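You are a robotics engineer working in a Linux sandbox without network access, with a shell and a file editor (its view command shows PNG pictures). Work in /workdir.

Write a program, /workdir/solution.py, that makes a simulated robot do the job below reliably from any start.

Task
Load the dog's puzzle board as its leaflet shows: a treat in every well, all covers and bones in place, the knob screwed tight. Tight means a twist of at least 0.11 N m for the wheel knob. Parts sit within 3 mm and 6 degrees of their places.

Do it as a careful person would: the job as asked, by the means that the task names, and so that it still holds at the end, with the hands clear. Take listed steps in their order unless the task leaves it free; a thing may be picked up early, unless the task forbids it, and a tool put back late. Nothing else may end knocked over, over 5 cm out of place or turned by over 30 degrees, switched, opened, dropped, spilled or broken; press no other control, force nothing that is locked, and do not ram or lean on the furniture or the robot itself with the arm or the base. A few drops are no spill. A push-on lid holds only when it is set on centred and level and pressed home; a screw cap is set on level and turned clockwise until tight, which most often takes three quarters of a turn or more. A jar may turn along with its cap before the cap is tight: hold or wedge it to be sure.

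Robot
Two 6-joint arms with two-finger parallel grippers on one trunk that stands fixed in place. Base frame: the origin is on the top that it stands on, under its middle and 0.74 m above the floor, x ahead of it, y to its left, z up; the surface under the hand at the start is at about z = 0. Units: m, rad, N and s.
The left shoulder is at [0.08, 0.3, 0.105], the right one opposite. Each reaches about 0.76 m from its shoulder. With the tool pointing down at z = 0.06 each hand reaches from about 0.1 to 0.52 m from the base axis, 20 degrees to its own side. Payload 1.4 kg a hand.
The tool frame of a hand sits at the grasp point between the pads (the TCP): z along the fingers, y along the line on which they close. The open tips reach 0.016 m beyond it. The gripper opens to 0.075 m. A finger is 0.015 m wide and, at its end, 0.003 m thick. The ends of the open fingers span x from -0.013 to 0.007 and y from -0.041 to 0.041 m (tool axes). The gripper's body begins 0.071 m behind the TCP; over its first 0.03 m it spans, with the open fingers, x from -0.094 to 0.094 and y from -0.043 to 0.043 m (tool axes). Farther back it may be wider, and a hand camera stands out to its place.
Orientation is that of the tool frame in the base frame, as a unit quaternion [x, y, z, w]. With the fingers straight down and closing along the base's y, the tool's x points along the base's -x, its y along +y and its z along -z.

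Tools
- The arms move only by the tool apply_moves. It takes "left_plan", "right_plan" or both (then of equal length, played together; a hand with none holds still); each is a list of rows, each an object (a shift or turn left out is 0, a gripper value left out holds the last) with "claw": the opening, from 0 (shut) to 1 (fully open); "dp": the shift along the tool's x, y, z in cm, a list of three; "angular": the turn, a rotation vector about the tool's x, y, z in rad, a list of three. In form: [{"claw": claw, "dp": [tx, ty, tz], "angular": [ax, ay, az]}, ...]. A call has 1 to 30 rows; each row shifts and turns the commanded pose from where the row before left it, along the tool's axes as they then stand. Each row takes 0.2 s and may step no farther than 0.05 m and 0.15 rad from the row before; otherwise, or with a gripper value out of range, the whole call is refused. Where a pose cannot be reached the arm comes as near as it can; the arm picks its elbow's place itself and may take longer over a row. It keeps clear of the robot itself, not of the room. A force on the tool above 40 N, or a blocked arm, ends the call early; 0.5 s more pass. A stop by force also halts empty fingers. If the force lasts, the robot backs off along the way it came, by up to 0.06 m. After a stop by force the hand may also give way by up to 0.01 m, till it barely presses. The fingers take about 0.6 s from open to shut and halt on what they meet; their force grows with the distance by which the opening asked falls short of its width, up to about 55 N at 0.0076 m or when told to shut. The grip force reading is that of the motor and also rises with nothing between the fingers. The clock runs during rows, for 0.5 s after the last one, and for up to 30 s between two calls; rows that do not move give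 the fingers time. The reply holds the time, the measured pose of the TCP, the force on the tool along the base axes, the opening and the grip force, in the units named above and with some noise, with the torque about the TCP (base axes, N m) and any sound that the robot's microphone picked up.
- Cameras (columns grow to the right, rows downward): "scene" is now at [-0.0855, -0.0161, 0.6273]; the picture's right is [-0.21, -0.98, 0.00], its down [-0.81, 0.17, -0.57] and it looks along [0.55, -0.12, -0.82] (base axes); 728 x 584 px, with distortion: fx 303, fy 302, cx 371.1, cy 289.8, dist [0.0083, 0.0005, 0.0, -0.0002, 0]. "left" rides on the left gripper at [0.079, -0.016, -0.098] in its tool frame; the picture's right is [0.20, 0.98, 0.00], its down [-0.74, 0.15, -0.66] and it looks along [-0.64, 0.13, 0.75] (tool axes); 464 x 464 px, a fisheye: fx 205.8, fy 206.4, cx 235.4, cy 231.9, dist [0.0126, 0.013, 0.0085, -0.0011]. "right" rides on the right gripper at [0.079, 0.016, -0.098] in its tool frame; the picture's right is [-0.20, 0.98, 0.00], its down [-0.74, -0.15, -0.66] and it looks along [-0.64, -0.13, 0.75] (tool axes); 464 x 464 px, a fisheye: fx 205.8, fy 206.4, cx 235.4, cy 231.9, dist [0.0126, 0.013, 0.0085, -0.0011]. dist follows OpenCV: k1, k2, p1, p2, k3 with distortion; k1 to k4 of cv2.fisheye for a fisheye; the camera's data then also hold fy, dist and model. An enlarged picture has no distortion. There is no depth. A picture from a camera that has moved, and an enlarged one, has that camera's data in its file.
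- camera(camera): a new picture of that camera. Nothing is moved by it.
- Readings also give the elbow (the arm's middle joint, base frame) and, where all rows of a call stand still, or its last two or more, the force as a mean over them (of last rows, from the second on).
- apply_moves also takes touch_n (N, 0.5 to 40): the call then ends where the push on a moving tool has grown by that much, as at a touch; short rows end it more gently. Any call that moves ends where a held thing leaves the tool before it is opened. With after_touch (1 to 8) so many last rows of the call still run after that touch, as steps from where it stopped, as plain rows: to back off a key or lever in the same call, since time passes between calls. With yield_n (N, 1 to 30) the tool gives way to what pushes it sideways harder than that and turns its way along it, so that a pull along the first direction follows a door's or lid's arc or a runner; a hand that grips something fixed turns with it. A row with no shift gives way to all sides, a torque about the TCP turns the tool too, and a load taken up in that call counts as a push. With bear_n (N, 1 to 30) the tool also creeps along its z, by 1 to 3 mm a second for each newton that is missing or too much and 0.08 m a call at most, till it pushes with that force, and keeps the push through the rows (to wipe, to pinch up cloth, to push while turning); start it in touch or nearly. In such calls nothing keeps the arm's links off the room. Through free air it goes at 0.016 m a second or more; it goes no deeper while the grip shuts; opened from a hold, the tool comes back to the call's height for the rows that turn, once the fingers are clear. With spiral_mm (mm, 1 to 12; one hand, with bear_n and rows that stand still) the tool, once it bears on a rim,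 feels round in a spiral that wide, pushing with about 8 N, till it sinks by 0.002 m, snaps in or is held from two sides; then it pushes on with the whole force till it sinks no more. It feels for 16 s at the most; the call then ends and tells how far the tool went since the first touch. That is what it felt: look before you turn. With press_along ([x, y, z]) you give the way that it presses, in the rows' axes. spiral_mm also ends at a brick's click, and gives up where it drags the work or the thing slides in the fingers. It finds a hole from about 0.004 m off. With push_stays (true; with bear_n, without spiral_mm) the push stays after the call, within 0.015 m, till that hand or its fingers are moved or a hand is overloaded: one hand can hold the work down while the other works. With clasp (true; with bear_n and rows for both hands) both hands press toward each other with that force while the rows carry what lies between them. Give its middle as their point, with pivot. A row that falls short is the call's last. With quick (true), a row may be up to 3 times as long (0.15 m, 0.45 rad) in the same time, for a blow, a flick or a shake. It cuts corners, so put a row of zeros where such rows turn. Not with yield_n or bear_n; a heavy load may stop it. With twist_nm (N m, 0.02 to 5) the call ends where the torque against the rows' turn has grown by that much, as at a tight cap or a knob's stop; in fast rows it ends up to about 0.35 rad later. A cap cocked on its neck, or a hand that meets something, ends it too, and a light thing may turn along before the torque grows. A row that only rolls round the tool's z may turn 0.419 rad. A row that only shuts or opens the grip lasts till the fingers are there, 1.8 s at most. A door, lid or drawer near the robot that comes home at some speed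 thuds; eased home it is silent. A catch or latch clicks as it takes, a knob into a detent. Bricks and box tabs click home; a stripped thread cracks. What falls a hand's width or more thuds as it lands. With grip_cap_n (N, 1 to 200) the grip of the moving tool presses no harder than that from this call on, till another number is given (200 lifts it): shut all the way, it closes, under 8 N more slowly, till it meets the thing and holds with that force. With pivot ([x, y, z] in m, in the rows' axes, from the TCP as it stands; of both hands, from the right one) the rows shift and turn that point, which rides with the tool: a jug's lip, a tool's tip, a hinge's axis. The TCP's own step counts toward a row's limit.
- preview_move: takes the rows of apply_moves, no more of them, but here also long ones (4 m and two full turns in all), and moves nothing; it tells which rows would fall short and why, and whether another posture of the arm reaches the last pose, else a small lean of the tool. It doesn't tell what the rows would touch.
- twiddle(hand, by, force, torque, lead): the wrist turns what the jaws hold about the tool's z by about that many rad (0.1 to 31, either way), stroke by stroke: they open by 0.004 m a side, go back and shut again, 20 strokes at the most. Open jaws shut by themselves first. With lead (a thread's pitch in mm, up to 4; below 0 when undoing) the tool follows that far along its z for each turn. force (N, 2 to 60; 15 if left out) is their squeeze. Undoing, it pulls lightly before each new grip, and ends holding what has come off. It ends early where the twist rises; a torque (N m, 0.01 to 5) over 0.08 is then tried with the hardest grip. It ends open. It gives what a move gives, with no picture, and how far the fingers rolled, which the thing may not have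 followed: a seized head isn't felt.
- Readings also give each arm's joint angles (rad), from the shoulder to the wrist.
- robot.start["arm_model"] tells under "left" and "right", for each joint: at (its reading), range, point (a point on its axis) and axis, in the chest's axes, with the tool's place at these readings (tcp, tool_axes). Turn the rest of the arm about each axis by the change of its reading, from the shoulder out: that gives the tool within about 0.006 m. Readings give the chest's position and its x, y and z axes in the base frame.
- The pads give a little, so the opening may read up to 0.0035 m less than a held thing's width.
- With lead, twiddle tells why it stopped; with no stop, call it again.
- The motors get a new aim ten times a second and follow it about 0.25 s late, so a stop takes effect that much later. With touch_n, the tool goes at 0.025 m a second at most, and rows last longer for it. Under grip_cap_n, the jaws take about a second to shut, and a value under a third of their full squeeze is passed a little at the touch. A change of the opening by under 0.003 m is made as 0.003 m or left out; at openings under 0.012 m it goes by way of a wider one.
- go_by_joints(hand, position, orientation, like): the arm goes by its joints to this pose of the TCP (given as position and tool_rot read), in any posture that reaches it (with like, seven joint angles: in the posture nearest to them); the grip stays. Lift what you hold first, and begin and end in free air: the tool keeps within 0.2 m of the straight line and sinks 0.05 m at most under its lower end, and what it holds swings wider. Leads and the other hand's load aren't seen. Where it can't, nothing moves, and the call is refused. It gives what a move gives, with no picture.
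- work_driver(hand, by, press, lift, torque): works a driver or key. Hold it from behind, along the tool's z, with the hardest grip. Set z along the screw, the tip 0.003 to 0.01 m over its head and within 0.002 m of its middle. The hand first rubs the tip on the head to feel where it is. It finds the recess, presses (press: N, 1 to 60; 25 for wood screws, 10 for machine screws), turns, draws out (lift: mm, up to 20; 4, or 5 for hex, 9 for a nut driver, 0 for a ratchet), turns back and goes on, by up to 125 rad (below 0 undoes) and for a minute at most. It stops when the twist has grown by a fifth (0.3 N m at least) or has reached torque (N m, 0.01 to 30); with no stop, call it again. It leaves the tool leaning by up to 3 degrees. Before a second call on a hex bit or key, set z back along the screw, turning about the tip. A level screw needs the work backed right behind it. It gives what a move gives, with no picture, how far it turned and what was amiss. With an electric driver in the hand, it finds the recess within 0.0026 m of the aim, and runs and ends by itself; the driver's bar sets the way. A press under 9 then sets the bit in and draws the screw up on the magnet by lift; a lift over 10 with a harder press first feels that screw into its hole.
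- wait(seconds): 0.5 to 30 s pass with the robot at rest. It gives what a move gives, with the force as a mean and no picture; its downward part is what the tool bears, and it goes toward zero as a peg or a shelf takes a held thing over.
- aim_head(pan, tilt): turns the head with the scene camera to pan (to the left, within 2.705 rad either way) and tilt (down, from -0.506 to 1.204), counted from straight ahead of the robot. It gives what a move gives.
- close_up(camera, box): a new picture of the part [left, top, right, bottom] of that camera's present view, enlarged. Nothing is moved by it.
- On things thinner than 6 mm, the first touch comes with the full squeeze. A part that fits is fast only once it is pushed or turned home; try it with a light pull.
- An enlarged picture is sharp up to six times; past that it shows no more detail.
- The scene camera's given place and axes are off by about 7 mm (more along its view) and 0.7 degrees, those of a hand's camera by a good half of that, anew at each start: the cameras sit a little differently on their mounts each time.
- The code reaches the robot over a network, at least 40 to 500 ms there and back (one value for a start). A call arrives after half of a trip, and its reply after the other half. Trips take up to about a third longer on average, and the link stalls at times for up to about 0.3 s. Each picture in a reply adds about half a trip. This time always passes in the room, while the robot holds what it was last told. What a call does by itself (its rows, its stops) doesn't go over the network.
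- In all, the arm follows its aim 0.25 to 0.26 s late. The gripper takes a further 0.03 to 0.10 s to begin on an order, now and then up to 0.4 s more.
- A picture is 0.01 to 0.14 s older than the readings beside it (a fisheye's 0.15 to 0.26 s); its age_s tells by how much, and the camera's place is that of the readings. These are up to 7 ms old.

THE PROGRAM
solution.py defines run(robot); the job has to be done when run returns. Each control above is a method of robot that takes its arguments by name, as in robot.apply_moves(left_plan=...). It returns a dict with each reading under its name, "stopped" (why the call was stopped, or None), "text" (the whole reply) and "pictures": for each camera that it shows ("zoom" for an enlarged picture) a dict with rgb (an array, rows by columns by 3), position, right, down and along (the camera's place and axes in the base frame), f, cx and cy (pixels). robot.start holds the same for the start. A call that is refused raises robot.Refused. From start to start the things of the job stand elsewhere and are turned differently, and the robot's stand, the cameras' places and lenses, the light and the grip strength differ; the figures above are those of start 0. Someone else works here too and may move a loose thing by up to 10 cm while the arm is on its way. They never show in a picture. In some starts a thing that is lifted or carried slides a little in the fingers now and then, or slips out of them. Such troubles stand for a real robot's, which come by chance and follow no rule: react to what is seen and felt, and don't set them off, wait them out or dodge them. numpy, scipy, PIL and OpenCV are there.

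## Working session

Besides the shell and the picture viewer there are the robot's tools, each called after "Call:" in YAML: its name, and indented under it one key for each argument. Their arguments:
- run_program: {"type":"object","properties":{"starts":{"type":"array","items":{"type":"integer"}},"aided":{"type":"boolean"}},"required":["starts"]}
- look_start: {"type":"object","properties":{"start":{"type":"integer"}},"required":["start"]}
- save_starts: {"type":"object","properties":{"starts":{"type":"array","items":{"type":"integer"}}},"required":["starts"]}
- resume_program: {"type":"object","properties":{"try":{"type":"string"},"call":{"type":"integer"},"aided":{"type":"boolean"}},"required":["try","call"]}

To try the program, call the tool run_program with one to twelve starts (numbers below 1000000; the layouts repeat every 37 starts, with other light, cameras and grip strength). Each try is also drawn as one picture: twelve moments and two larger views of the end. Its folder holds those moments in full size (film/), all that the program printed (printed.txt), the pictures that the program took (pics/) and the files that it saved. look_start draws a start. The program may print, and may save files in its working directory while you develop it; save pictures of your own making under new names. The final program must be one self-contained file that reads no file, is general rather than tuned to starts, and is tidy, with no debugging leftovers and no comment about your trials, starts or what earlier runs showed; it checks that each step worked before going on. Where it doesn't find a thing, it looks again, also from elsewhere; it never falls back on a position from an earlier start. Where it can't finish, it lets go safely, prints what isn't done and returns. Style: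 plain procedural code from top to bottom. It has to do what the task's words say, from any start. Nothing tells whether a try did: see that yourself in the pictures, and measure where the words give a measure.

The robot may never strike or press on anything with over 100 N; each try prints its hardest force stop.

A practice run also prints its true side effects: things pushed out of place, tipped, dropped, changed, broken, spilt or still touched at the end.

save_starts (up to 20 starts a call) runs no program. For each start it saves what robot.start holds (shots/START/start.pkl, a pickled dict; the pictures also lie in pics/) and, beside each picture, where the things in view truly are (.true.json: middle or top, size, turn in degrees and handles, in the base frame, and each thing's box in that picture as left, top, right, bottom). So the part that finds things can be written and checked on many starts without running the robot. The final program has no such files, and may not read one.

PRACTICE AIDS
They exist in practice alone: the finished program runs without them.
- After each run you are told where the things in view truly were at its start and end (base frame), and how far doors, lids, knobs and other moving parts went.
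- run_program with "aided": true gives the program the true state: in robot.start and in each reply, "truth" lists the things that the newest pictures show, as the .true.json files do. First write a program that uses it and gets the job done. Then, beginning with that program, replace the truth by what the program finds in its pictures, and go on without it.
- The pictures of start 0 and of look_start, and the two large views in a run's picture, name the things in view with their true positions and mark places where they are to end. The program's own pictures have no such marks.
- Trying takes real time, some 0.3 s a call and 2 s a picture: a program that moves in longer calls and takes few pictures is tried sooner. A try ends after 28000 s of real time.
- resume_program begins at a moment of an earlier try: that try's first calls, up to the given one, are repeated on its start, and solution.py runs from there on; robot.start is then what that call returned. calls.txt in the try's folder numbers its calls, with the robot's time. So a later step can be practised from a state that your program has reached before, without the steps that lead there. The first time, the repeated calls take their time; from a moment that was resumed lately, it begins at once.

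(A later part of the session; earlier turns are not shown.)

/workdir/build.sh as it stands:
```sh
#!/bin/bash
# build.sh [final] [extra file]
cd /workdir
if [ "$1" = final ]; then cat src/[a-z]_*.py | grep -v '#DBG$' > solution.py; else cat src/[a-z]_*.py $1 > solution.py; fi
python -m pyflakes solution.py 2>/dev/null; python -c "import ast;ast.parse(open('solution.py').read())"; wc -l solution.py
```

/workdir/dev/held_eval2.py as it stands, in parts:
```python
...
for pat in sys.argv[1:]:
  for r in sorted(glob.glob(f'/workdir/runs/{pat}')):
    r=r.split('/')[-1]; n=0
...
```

```bash
cd /workdir && ls runs/033_start20 && for r in runs/033_*; do echo "== $r: $(cat $r/printed.txt | head -5)"; done; head -c 1500 runs/033_start20/calls.txt; ls runs/033_start20/pics | head -5; ls runs/033_start20/pics | wc -l; cmp solution.py runs/033_start20/solution.py && echo same
```

```text
calls.txt
film
film.png
pics
printed.txt
solution.py
== runs/033_start20: 
== runs/033_start21: 
== runs/033_start22: 
== runs/033_start23: 
== runs/033_start24: 
== runs/033_start25: 
== runs/033_start26: 
== runs/033_start27: 
== runs/033_start28: 
== runs/033_start29: 
== runs/033_start30: 
== runs/033_start31: 
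1 4.3 s apply_moves
2 8.7 s apply_moves
3 10.0 s aim_head
4 10.3 s camera
5 10.6 s camera
6 11.3 s close_up
7 12.4 s camera
8 13.2 s close_up
9 13.6 s close_up
10 14.1 s close_up
11 14.6 s close_up
12 15.1 s close_up
13 15.5 s close_up
14 16.0 s close_up
15 16.5 s close_up
16 17.1 s close_up
17 17.9 s close_up
18 18.4 s close_up
19 19.0 s close_up
20 19.5 s close_up
21 20.1 s close_up
22 20.6 s close_up
23 21.2 s camera
24 21.8 s close_up
25 28.7 s apply_moves
26 29.0 s camera
27 35.2 s apply_moves
28 35.5 s camera
29 43.0 s apply_moves
30 44.9 s apply_moves
31 45.1 s camera
32 45.8 s close_up
33 46.8 s camera
34 47.4 s close_up
35 48.5 s camera
36 49.2 s close_up
37 49.6 s close_up
38 50.1 s close_up
39 50.6 s close_up
40 51.1 s close_up
41 51.6 s close_up
42 52.0 s close_up
43 52.5 s close_up
44 53.1 s close_up
45 53.8 s close_up
46 54.3 s close_up
47 54.8 s close_up
48 55.3 s close_up
49 55.9 s close_up
50 56.5 s close_up
51 64.0 s apply_moves
52 66.5 s apply_moves
53 66.7 s camera
54 74.3 s apply_moves
55 76.2 s apply_moves
56 76.5 s camera
57 80.1 s apply_moves
58 80.3 s camera
59 87.6 s apply_moves
60 87.8 s camera
61 92.1 s apply_moves
62 92.3 s camera
63 96.9 s apply_moves
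64 97.1 s camera
65 101.0 s apply_moves
66 101.3 s camera
67 107.1 s apply_moves
68 107.3 s camera
69 112.9 s apply_moves
70 113.1 s camera
71 117.1 s apply_moves
72 117.3 s camera
73 124.8 s apply_moves
74 125.9 s apply_moves
75 126.2 s camera
76 126.8 s close_up
77 132.3 s apply_moves
78 132.5 s c000_left.json
000_left.png
000_right.json
000_right.png
000_scene.json
624
same
```

View /workdir/runs/033_start20/film.png

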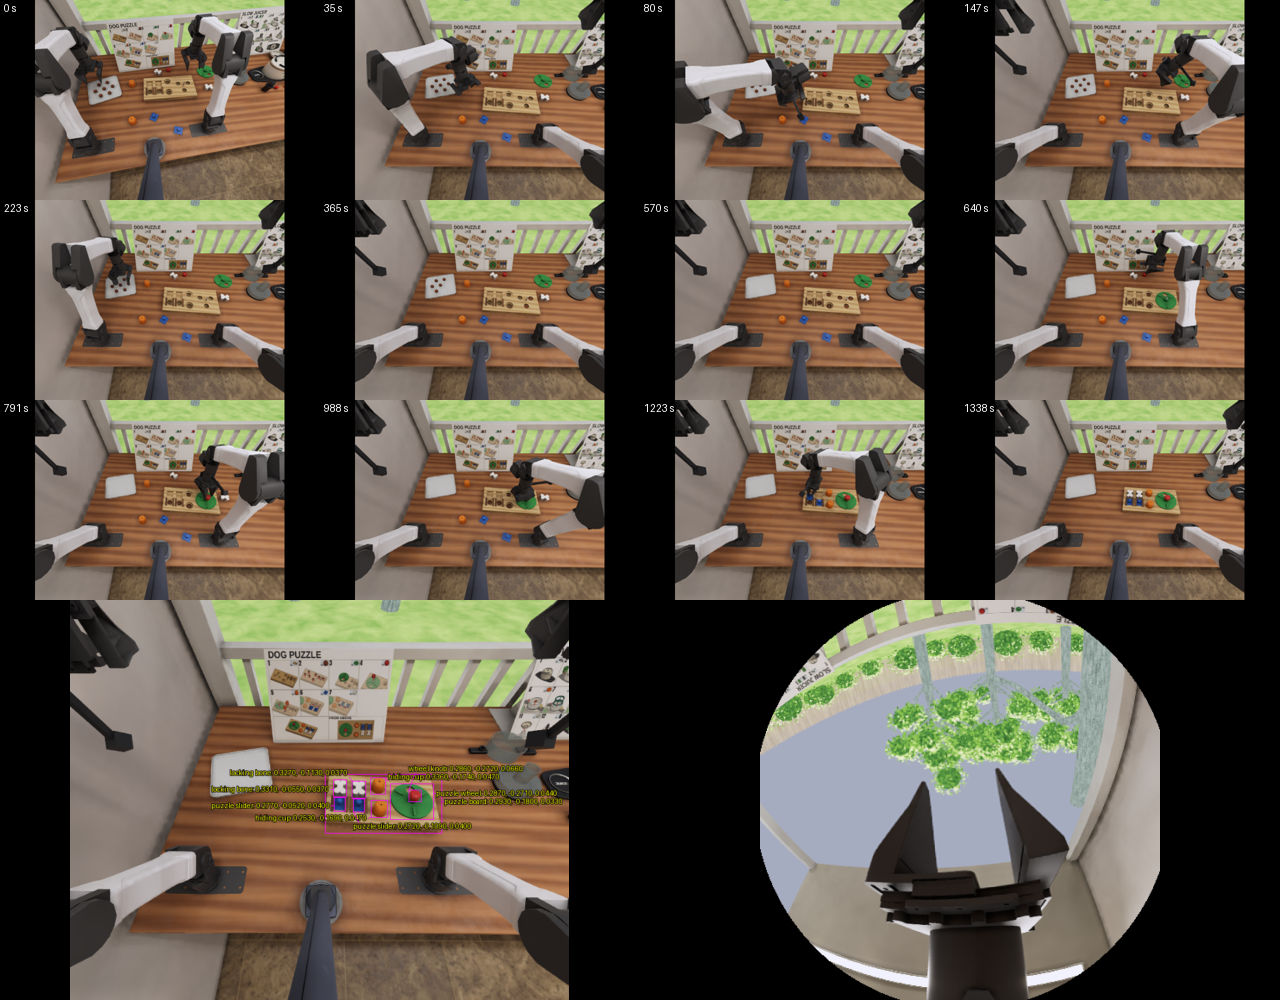

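```bash
cd /workdir && cat > dev/ends.py <<'EOF'
import re,sys,numpy as np
P={'wheel':[(-92,0,44)],'knob':[(-92,0,66)],'cup':[(8,42,47),(8,-42,47)],'slider':[(68,26.5,40),(126,26.5,40)],'bone':[(68,-27,37),(126,-27,37)]}
for line in open(sys.argv[1]):
    n,rest=line.split(':',1)
    it=[(m[0],np.array([float(v) for v in m[1].split(',')])*1000,float(m[2])) for m in re.findall(r'(\w+) \[([^\]]+)\] (-?\d+)',rest)]
    _,b,yaw=it[0]; a=np.radians(yaw); R=np.array([[np.cos(a),-np.sin(a)],[np.sin(a),np.cos(a)]])
    L=[(k,np.r_[(p-b)[:2]@R,p[2]],(y-yaw)) for k,p,y in it[1:]]
    out=[];used=set()
    for k,p,y in L:
        j=int(np.argmin([np.linalg.norm(p-q) for q in P[k]])); used.add((k,j))
        per={'wheel':360,'slider':180,'bone':180}.get(k)
        out.append((np.linalg.norm(p-P[k][j]),abs((y+per/2)%per-per/2) if per else 0,k))
    print(n,'places',len(used),'worst mm %.1f (%s)'%(max(out)[0],max(out)[2]),'worst deg',max(o[1] for o in out))
EOF
cat > /tmp/e033.txt <<'EOF'
20: board [0.293,-0.18,0.033] 85; wheel [0.287,-0.271,0.044] 85; cup [0.253,-0.169,0.047] 97; cup [0.336,-0.174,0.047] -136; slider [0.272,-0.109,0.04] 86; bone [0.331,-0.055,0.037] -95; slider [0.277,-0.052,0.04] -95; bone [0.327,-0.113,0.037] 85; knob [0.286,-0.272,0.066] 0
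21: board [0.36,0.26,0.033] -90; wheel [0.359,0.352,0.044] -91; cup [0.319,0.252,0.047] 0; cup [0.401,0.252,0.047] 0; slider [0.387,0.193,0.04] 90; bone [0.334,0.134,0.037] 90; slider [0.387,0.134,0.04] -90; bone [0.334,0.192,0.037] -90; knob [0.36,0.352,0.066] 0
22: board [0.368,-0.035,0.033] -92; wheel [0.37,0.057,0.044] -92; cup [0.41,-0.045,0.047] 0; cup [0.325,-0.043,0.047] 0; slider [0.393,-0.104,0.04] 88; bone [0.34,-0.102,0.037] 88; slider [0.391,-0.161,0.04] 88; bone [0.337,-0.161,0.037] -92; knob [0.37,0.057,0.066] 0
23: board [0.385,0.148,0.033] -94; wheel [0.391,0.24,0.044] -94; cup [0.344,0.142,0.047] 0; cup [0.426,0.137,0.047] 0; slider [0.404,0.019,0.04] 86; bone [0.355,0.081,0.037] -93; slider [0.408,0.079,0.04] -94; bone [0.35,0.023,0.037] -94; knob [0.391,0.239,0.066] 0
24: board [0.309,0.093,0.033] -88; wheel [0.306,0.186,0.044] -87; cup [0.35,0.088,0.047] 0; cup [0.267,0.083,0.047] 0; slider [0.338,0.027,0.04] 92; bone [0.287,-0.032,0.037] -88; slider [0.34,-0.032,0.04] -88; bone [0.284,0.024,0.037] 92; knob [0.305,0.185,0.066] 0
25: board [0.243,-0.036,0.033] -5; wheel [0.151,-0.028,0.044] -6; cup [0.248,-0.079,0.047] 0; cup [0.256,0.005,0.047] 0; slider [0.371,-0.021,0.04] 175; bone [0.31,-0.069,0.037] -6; slider [0.314,-0.017,0.04] 173; bone [0.368,-0.075,0.037] -5; knob [0.152,-0.028,0.066] 0
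26: board [0.333,0.073,0.033] -93; wheel [0.338,0.165,0.044] -93; cup [0.374,0.062,0.047] 0; cup [0.29,0.068,0.047] 0; slider [0.353,-0.054,0.04] -93; bone [0.303,0.005,0.037] -93; slider [0.357,0.004,0.04] -93; bone [0.3,-0.052,0.037] 87; knob [0.338,0.164,0.066] 0
27: board [0.294,0.02,0.033] 179; wheel [0.385,0.02,0.044] 179; cup [0.284,-0.021,0.047] 0; cup [0.285,0.063,0.047] 0; slider [0.226,-0.005,0.04] 179; bone [0.168,0.049,0.037] -1; slider [0.168,-0.005,0.04] -1; bone [0.227,0.05,0.037] -1; knob [0.386,0.019,0.066] 0
28: board [0.364,-0.066,0.033] -90; wheel [0.364,0.026,0.044] -90; cup [0.321,-0.075,0.047] 0; cup [0.406,-0.074,0.047] 0; slider [0.391,-0.135,0.04] -90; bone [0.337,-0.134,0.037] 90; slider [0.391,-0.191,0.04] 90; bone [0.338,-0.191,0.037] -90; knob [0.363,0.026,0.066] 0
29: board [0.349,0.045,0.033] -91; wheel [0.352,0.137,0.044] -92; cup [0.307,0.037,0.047] 0; cup [0.39,0.036,0.047] 0; slider [0.374,-0.023,0.04] 89; bone [0.321,-0.021,0.037] 89; slider [0.373,-0.081,0.04] -92; bone [0.321,-0.08,0.037] -91; knob [0.352,0.137,0.066] 0
30: board [0.36,0.26,0.033] -90; wheel [0.36,0.352,0.044] -90; cup [0.401,0.252,0.047] 0; cup [0.319,0.252,0.047] 0; slider [0.387,0.192,0.04] 90; bone [0.335,0.193,0.037] -90; slider [0.387,0.133,0.04] -91; bone [0.333,0.134,0.037] 90; knob [0.36,0.352,0.066] 0
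31: board [0.281,0.034,0.033] -166; wheel [0.371,0.057,0.044] -166; cup [0.284,-0.008,0.047] 0; cup [0.262,0.072,0.047] 0; slider [0.221,-0.009,0.04] -165; bone [0.209,0.044,0.037] -166; slider [0.166,-0.024,0.04] -165; bone [0.152,0.027,0.037] -166; knob [0.37,0.057,0.066] 0
EOF
python dev/ends.py /tmp/e033.txt; ls runs/033_start20/pics | sed -n 100,110p; cat runs/033_start20/pics/$(ls runs/033_start20/pics | grep json | sed -n 60p); grep -c . runs/033_start20/calls.txt; cut -d' ' -f4- runs/033_*/calls.txt | sort | uniq -c
```

```text
20 places 8 worst mm 2.1 (wheel) worst deg 1.0
21 places 8 worst mm 1.1 (slider) worst deg 1.0
22 places 8 worst mm 1.6 (cup) worst deg 0.0
23 places 8 worst mm 2.0 (slider) worst deg 1.0
24 places 8 worst mm 2.0 (cup) worst deg 1.0
25 places 8 worst mm 2.1 (bone) worst deg 2.0
26 places 8 worst mm 1.6 (bone) worst deg 0.0
27 places 8 worst mm 1.9 (cup) worst deg 0.0
28 places 8 worst mm 1.4 (cup) worst deg 0.0
29 places 8 worst mm 1.5 (bone) worst deg 1.0
30 places 8 worst mm 2.2 (bone) worst deg 1.0
31 places 8 worst mm 2.7 (bone) worst deg 1.0
070_left.png
072_left.json
072_left.png
075_left.json
075_left.png
077_left.json
077_left.png
080_left.json
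080_left.png
083_left.json
083_left.png
{"position": [0.3557, -0.3354, 0.2478], "right": [0.4938, -0.8292, -0.262], "down": [-0.7579, -0.5581, 0.3379], "along": [-0.4264, 0.0318, -0.904], "f": 205.8, "cx": 235.4, "cy": 231.9, "fy": 206.4, "dist": [0.0126, 0.013, 0.0085, -0.0011], "model": "fisheye", "age_s": 0.227}733
     12 aim_head
   4973 apply_moves
   1561 camera
   2068 close_up
```

```bash
cd /workdir && cat > dev/final_view.py <<'EOF'
import sys,glob,os,cv2,numpy as np
pat=sys.argv[1]; tiles=[]
for r in sorted(glob.glob(f'/workdir/runs/{pat}')):
    calls={int(l.split()[0]):(float(l.split()[1]),l.split()[3]) for l in open(r+'/calls.txt')}
    sc=sorted(int(os.path.basename(f).split('_')[0]) for f in glob.glob(r+'/pics/*_scene.png'))[1:]
    # audit of treats: a survey followed by a long run of close-ups, with no wheel on the board yet
    best=None; surveys=[]
    for n in sc:
        if calls.get(n+2,(0,''))[1]=='camera' and n+2 in sc and os.path.exists(f'{r}/pics/{n+1:03d}_zoom.png'):
            im=cv2.imread(f'{r}/pics/{n+1:03d}_zoom.png'); h,w=im.shape[:2]
            hsv=cv2.cvtColor(im[h//5:-h//5,w//8:-w//8],cv2.COLOR_BGR2HSV); g=((hsv[...,0]>45)&(hsv[...,0]<85)&(hsv[...,1]>110)).mean()
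            surveys.append(f'{n}@{calls[n][0]:.0f}')
            if g<0.025: best=(n,im)
    print(r[-7:],'surveys',' '.join(surveys),'| shown',best[0])
    t=cv2.resize(best[1],(480,385),interpolation=cv2.INTER_AREA); cv2.putText(t,r[-7:]+f' call {best[0]}',(5,20),0,0.6,(255,255,255),2); tiles.append(t)
while len(tiles)%4: tiles.append(tiles[0]*0)
cv2.imwrite('/workdir/pics/treats.png',np.vstack([np.hstack(tiles[i:i+4]) for i in range(0,len(tiles),4)]))
EOF
python dev/final_view.py "033*"
```

```text
Traceback (most recent call last):
  File "/workdir/dev/final_view.py", line 14, in <module>
    print(r[-7:],'surveys',' '.join(surveys),'| shown',best[0])
                                                       ~~~~^^^
TypeError: 'NoneType' object is not subscriptable
```

```bash
cd /workdir && ls runs/033_start20/pics | grep png | head -30 | tr '\n' ' '; echo; ls runs/033_start20/pics | grep scene.png | tr '\n' ' '
```

```text
000_left.png 000_right.png 000_scene.png 005_scene.png 006_scene.png 007_zoom.png 008_scene.png 009_zoom.png 010_zoom.png 011_zoom.png 012_zoom.png 013_zoom.png 014_zoom.png 015_zoom.png 016_zoom.png 017_zoom.png 018_zoom.png 020_zoom.png 021_zoom.png 022_zoom.png 023_zoom.png 024_zoom.png 025_scene.png 026_zoom.png 029_left.png 032_left.png 036_scene.png 037_zoom.png 038_scene.png 039_zoom.png 
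000_scene.png 005_scene.png 006_scene.png 008_scene.png 025_scene.png 036_scene.png 038_scene.png 040_scene.png 089_scene.png 121_scene.png 123_scene.png 125_scene.png 359_scene.png 361_scene.png 775_scene.png 777_scene.png 
```

```bash
cd /workdir && cat > dev/final_view.py <<'EOF'
import sys,glob,os,cv2,numpy as np
pat=sys.argv[1]; tiles=[]
for r in sorted(glob.glob(f'/workdir/runs/{pat}')):
    calls=[(int(l.split()[0]),float(l.split()[1])) for l in open(r+'/calls.txt') if l.split()[3] in ('camera','close_up')]
    files=sorted((f for f in glob.glob(r+'/pics/*.png') if not os.path.basename(f).startswith('000')),key=lambda f:int(os.path.basename(f).split('_')[0]))
    kinds=[f.split('_')[-1][:-4] for f in files]
    best=None; surveys=[]
    for k in range(len(files)-2):
        if kinds[k:k+3]==['scene','zoom','scene']:
            im=cv2.imread(files[k+1]); h,w=im.shape[:2]
            hsv=cv2.cvtColor(im[h//5:-h//5,w//8:-w//8],cv2.COLOR_BGR2HSV); g=((hsv[...,0]>45)&(hsv[...,0]<85)&(hsv[...,1]>110)).mean()
            n,t=calls[min(k,len(calls)-1)]
            surveys.append(f'{t:.0f}'+('w' if g>=0.025 else ''))
            if g<0.025: best=(t,im)
    print(r[-7:],len(files)==len(calls),'surveys at',' '.join(surveys))
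    t=cv2.resize(best[1],(480,385),interpolation=cv2.INTER_AREA); cv2.putText(t,r[-7:]+f' {best[0]:.0f} s',(5,20),0,0.6,(255,255,255),2); tiles.append(t)
while len(tiles)%4: tiles.append(tiles[0]*0)
cv2.imwrite('/workdir/pics/treats.png',np.vstack([np.hstack(tiles[i:i+4]) for i in range(0,len(tiles),4)]))
EOF
python dev/final_view.py "033*"
```

```text
start20 True surveys at 11 45 47 202 206 571 1332w
start21 True surveys at 11 165 169 391 1197w
start22 True surveys at 10 155 158 378 461w 1101w
start23 True surveys at 10 149 152 367 1123w 1197w 1199w
start24 True surveys at 10 151 154 215 386 472w 1054w 1105w
start25 True surveys at 10 162 164 351 1027w
start26 True surveys at 11 172 176 412 1270w
start27 True surveys at 12 211 215 499 1493w
start28 True surveys at 11 193 197 257 598 1487w
start29 True surveys at 9 151 155 222 381 1033w 1052w 1071w
start30 True surveys at 14 162 165 353 1049w
start31 True surveys at 11 180 184 278 487 1439w
```

View /workdir/pics/treats.png

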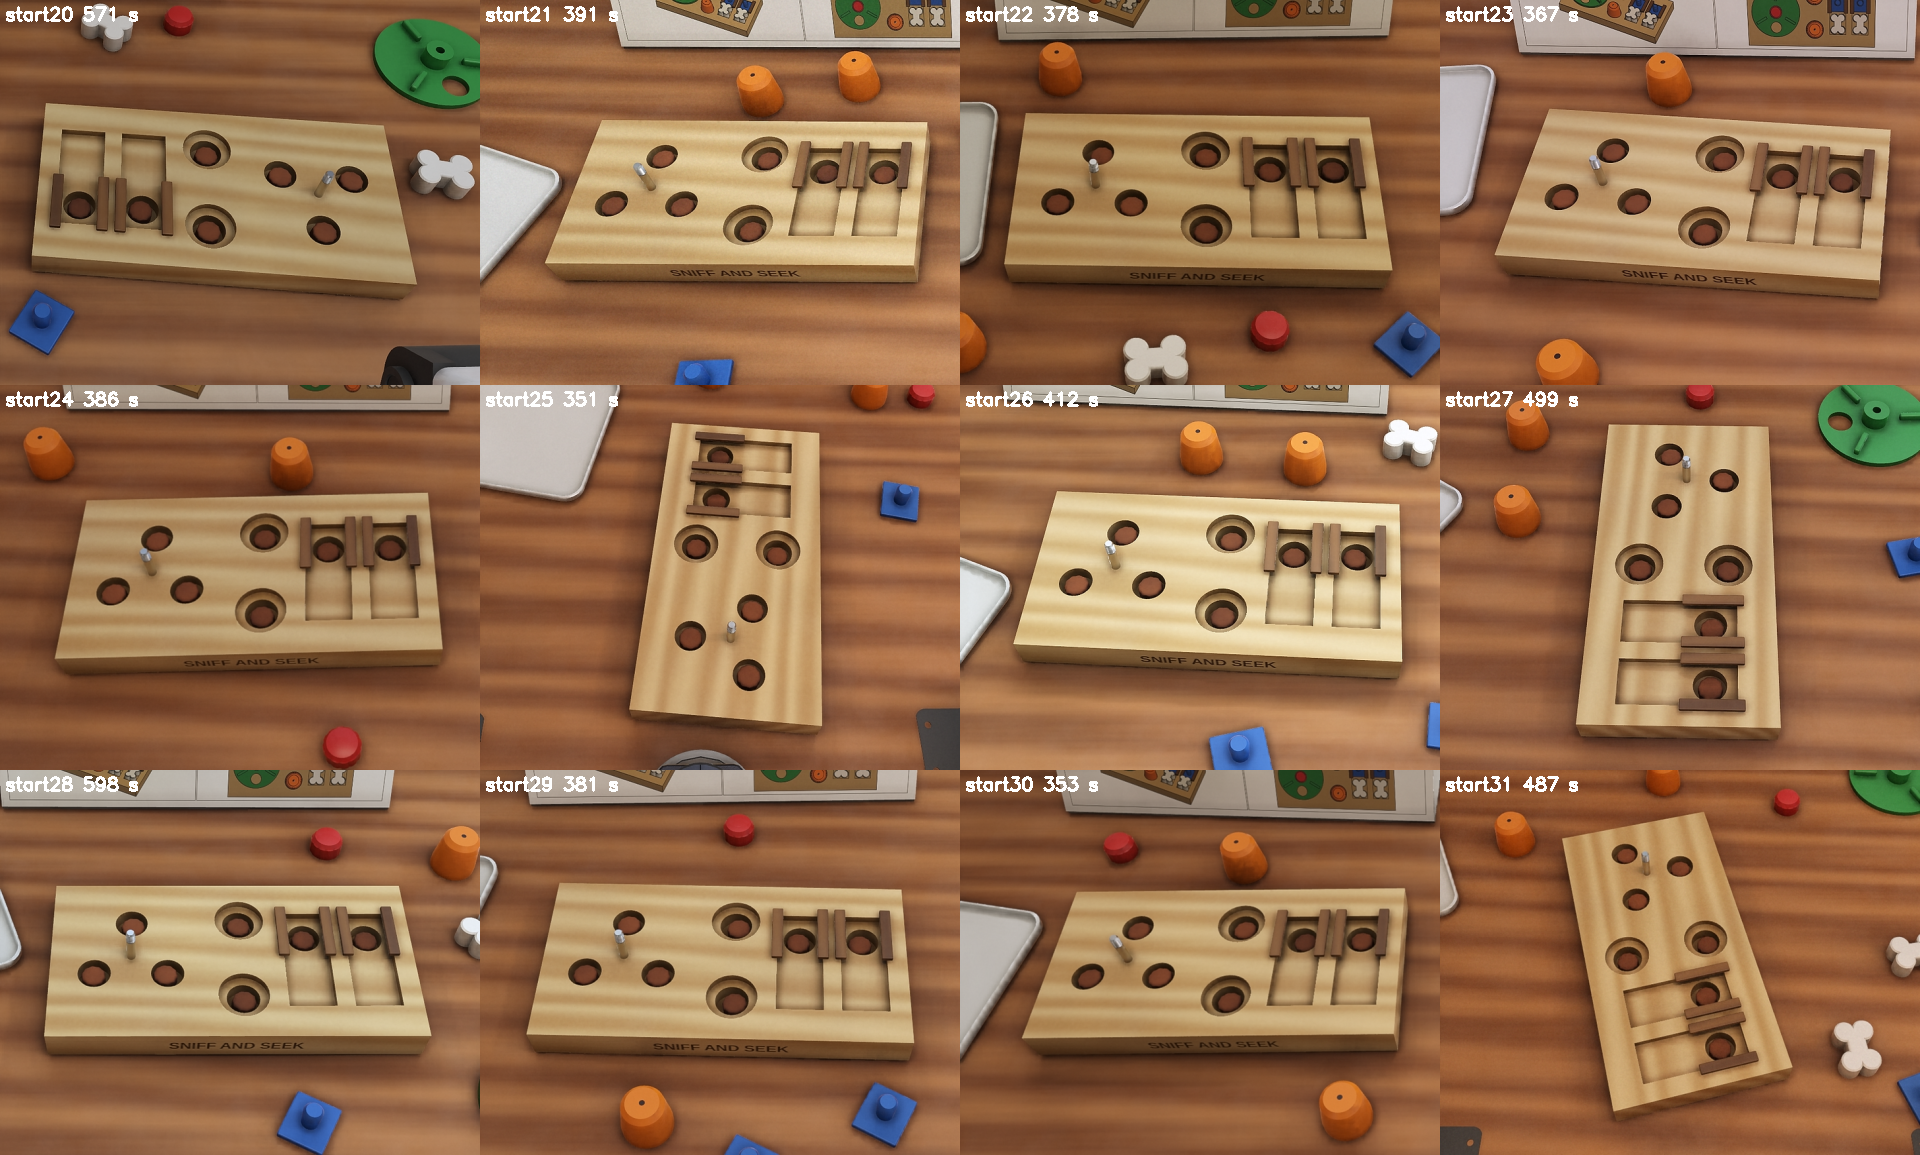

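```bash
cd /workdir && cat > dev/event_view.py <<'EOF'
import sys,glob,os,cv2,numpy as np
rows=[]
for spec in sys.argv[2:]:
    run,t0=spec.split('@'); r=f'/workdir/runs/{run}'; t0=float(t0)
    calls=[float(l.split()[1]) for l in open(r+'/calls.txt') if l.split()[3] in ('camera','close_up')]
    files=sorted((f for f in glob.glob(r+'/pics/*.png') if not os.path.basename(f).startswith('000')),key=lambda f:int(os.path.basename(f).split('_')[0]))
    k=min((j for j in range(len(files)) if files[j].endswith('scene.png')),key=lambda j:abs(calls[j]-t0)+0.01*j)
    row=[]
    for j in list(range(k-5,k))+[k]:
        im=cv2.imread(files[j])
        if j==k: im=im[60:420,120:620]
        t=cv2.resize(im,(440 if j==k else 300,300),interpolation=cv2.INTER_AREA); cv2.putText(t,f'{run[-2:]} {calls[j]:.0f}s',(5,20),0,0.6,(255,255,255),2); row.append(t)
    rows.append(np.hstack(row))
cv2.imwrite(f'/workdir/pics/{sys.argv[1]}.png',np.vstack(rows))
EOF
python dev/event_view.py ev1 033_start22@461 033_start23@1123 033_start24@215 033_start24@472 033_start24@1054; python dev/event_view.py ev2 033_start28@257 033_start29@222 033_start29@1033 033_start29@1052 033_start31@278
```

```text
(no output)
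```

View /workdir/pics/ev1.png

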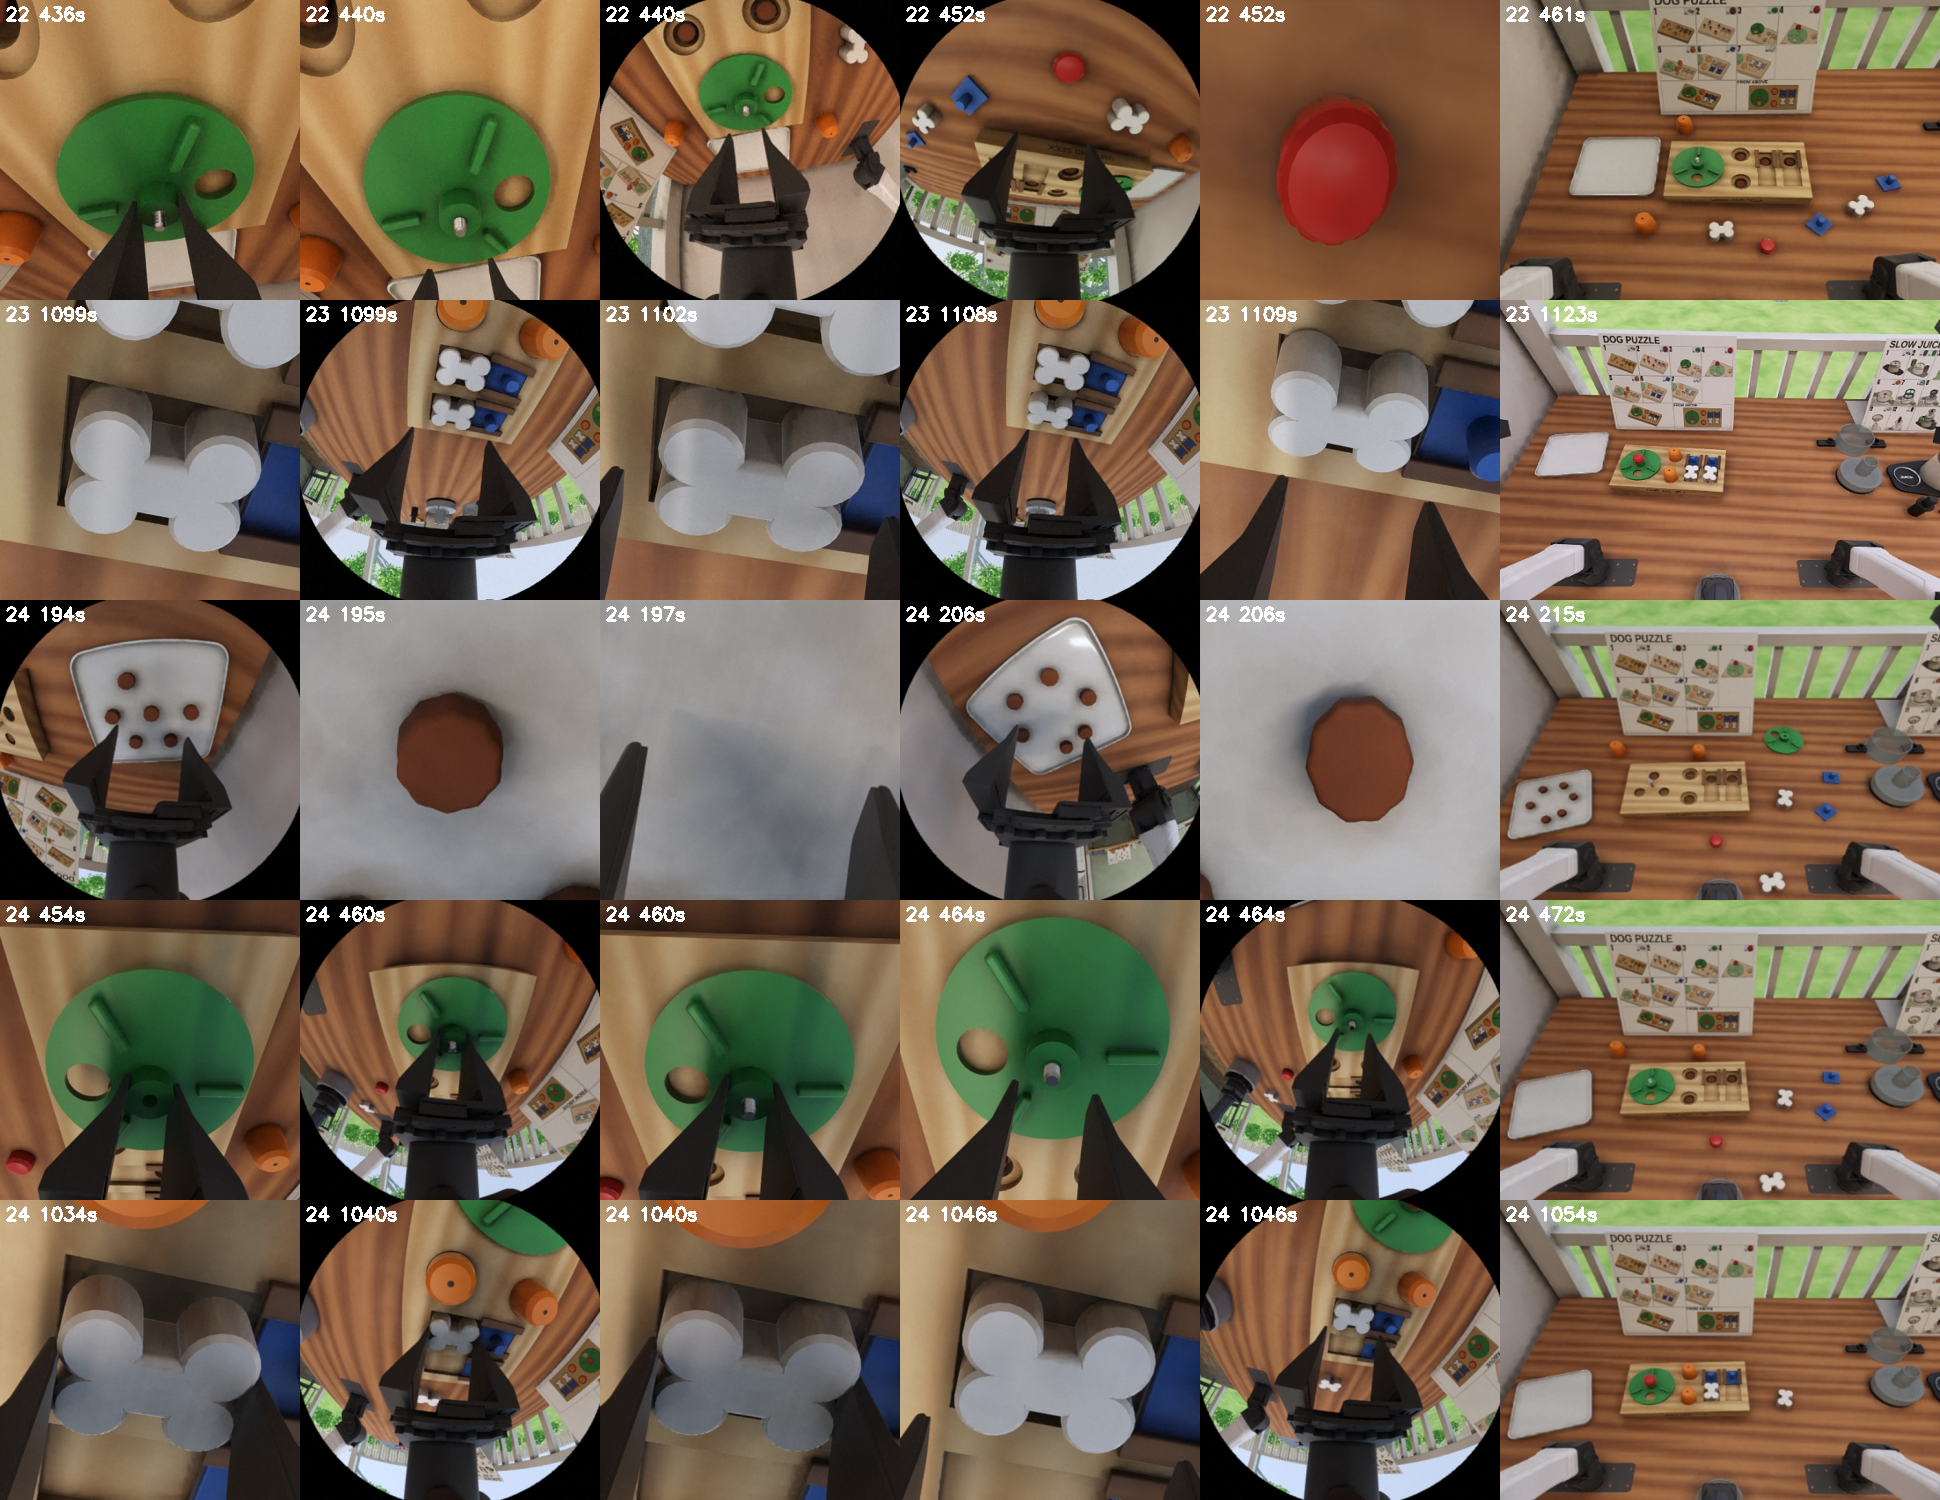

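View /workdir/pics/ev2.png

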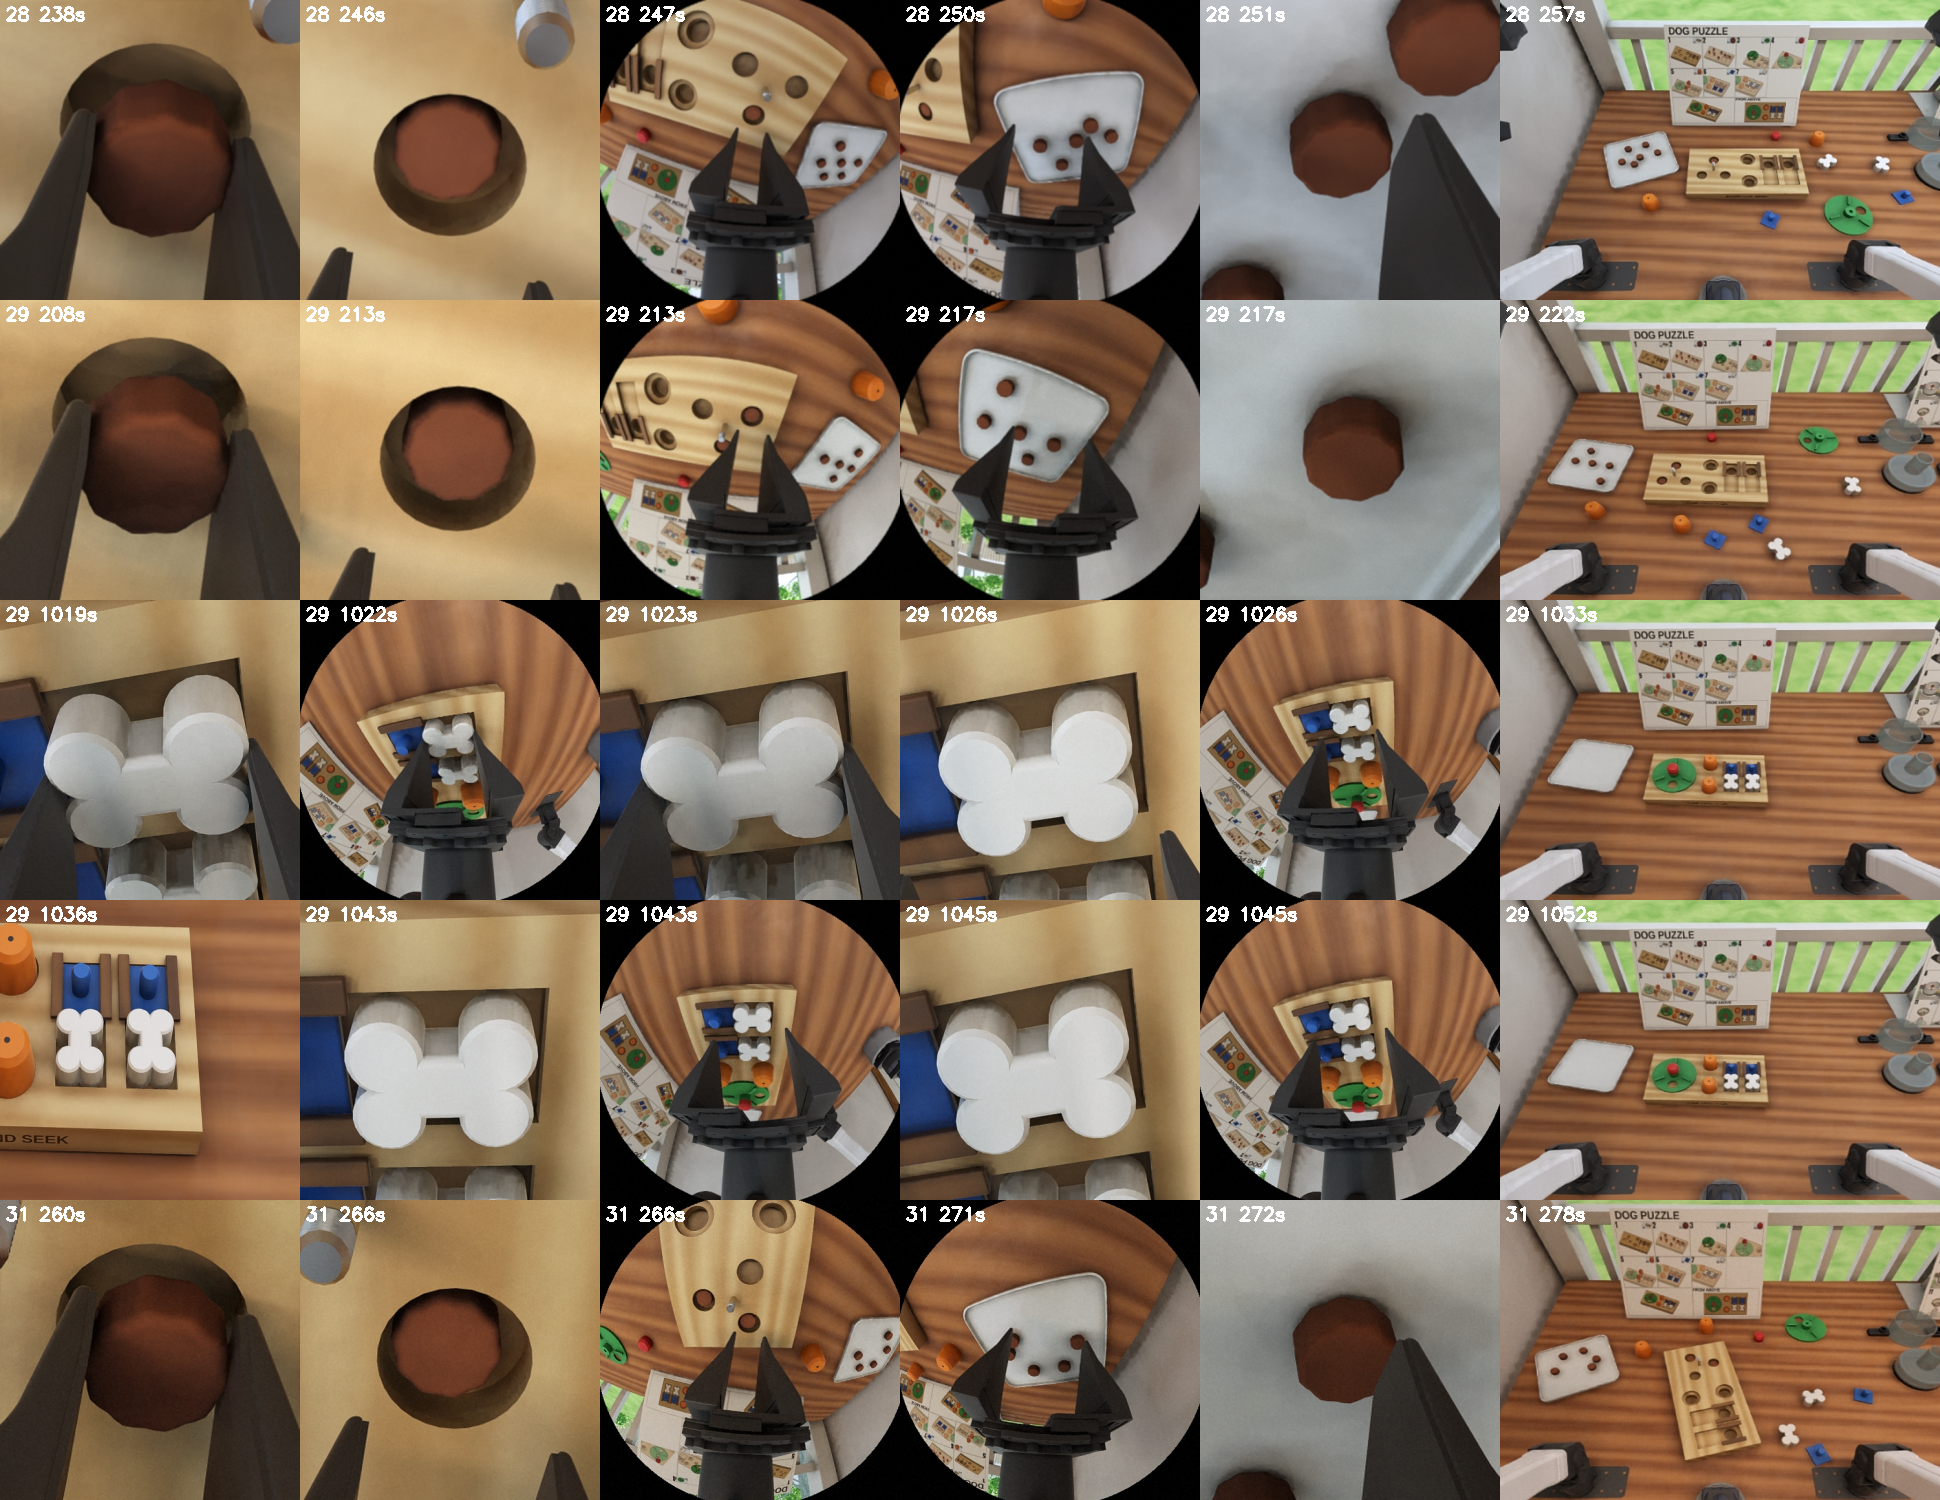

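```bash
cd /workdir && cp solution.py /tmp/final_033.py && cp solution.py dev/final_033.py && ./build.sh && cat dev/events.sh
```

```text
2267 solution.py
#!/bin/bash
# events.sh run
for d in /workdir/runs/$1_start*; do echo "== ${d##*/}: $(awk '/ time [0-9.]* call/{sub(/ time.*/,""); name=$0; n[name]++; if(n[name]==2) printf "%s", ""} /LOST|MOVED|STUCK|NOT SEATED|BLOCKED|NO GRIP|STOPPED|UNFINISHED|TEXT/{s=$0; gsub(/ +/," ",s); printf "\n   %s:%s", name, substr(s,1,'${2:-110}')} END{printf "\n   rounds:"; for(k in n) if(n[k]>1 && k!="audit") printf " %s x%d", k, n[k]}' $d/log.txt | uniq -c | sed 's/^ *1 //' )"; done
```

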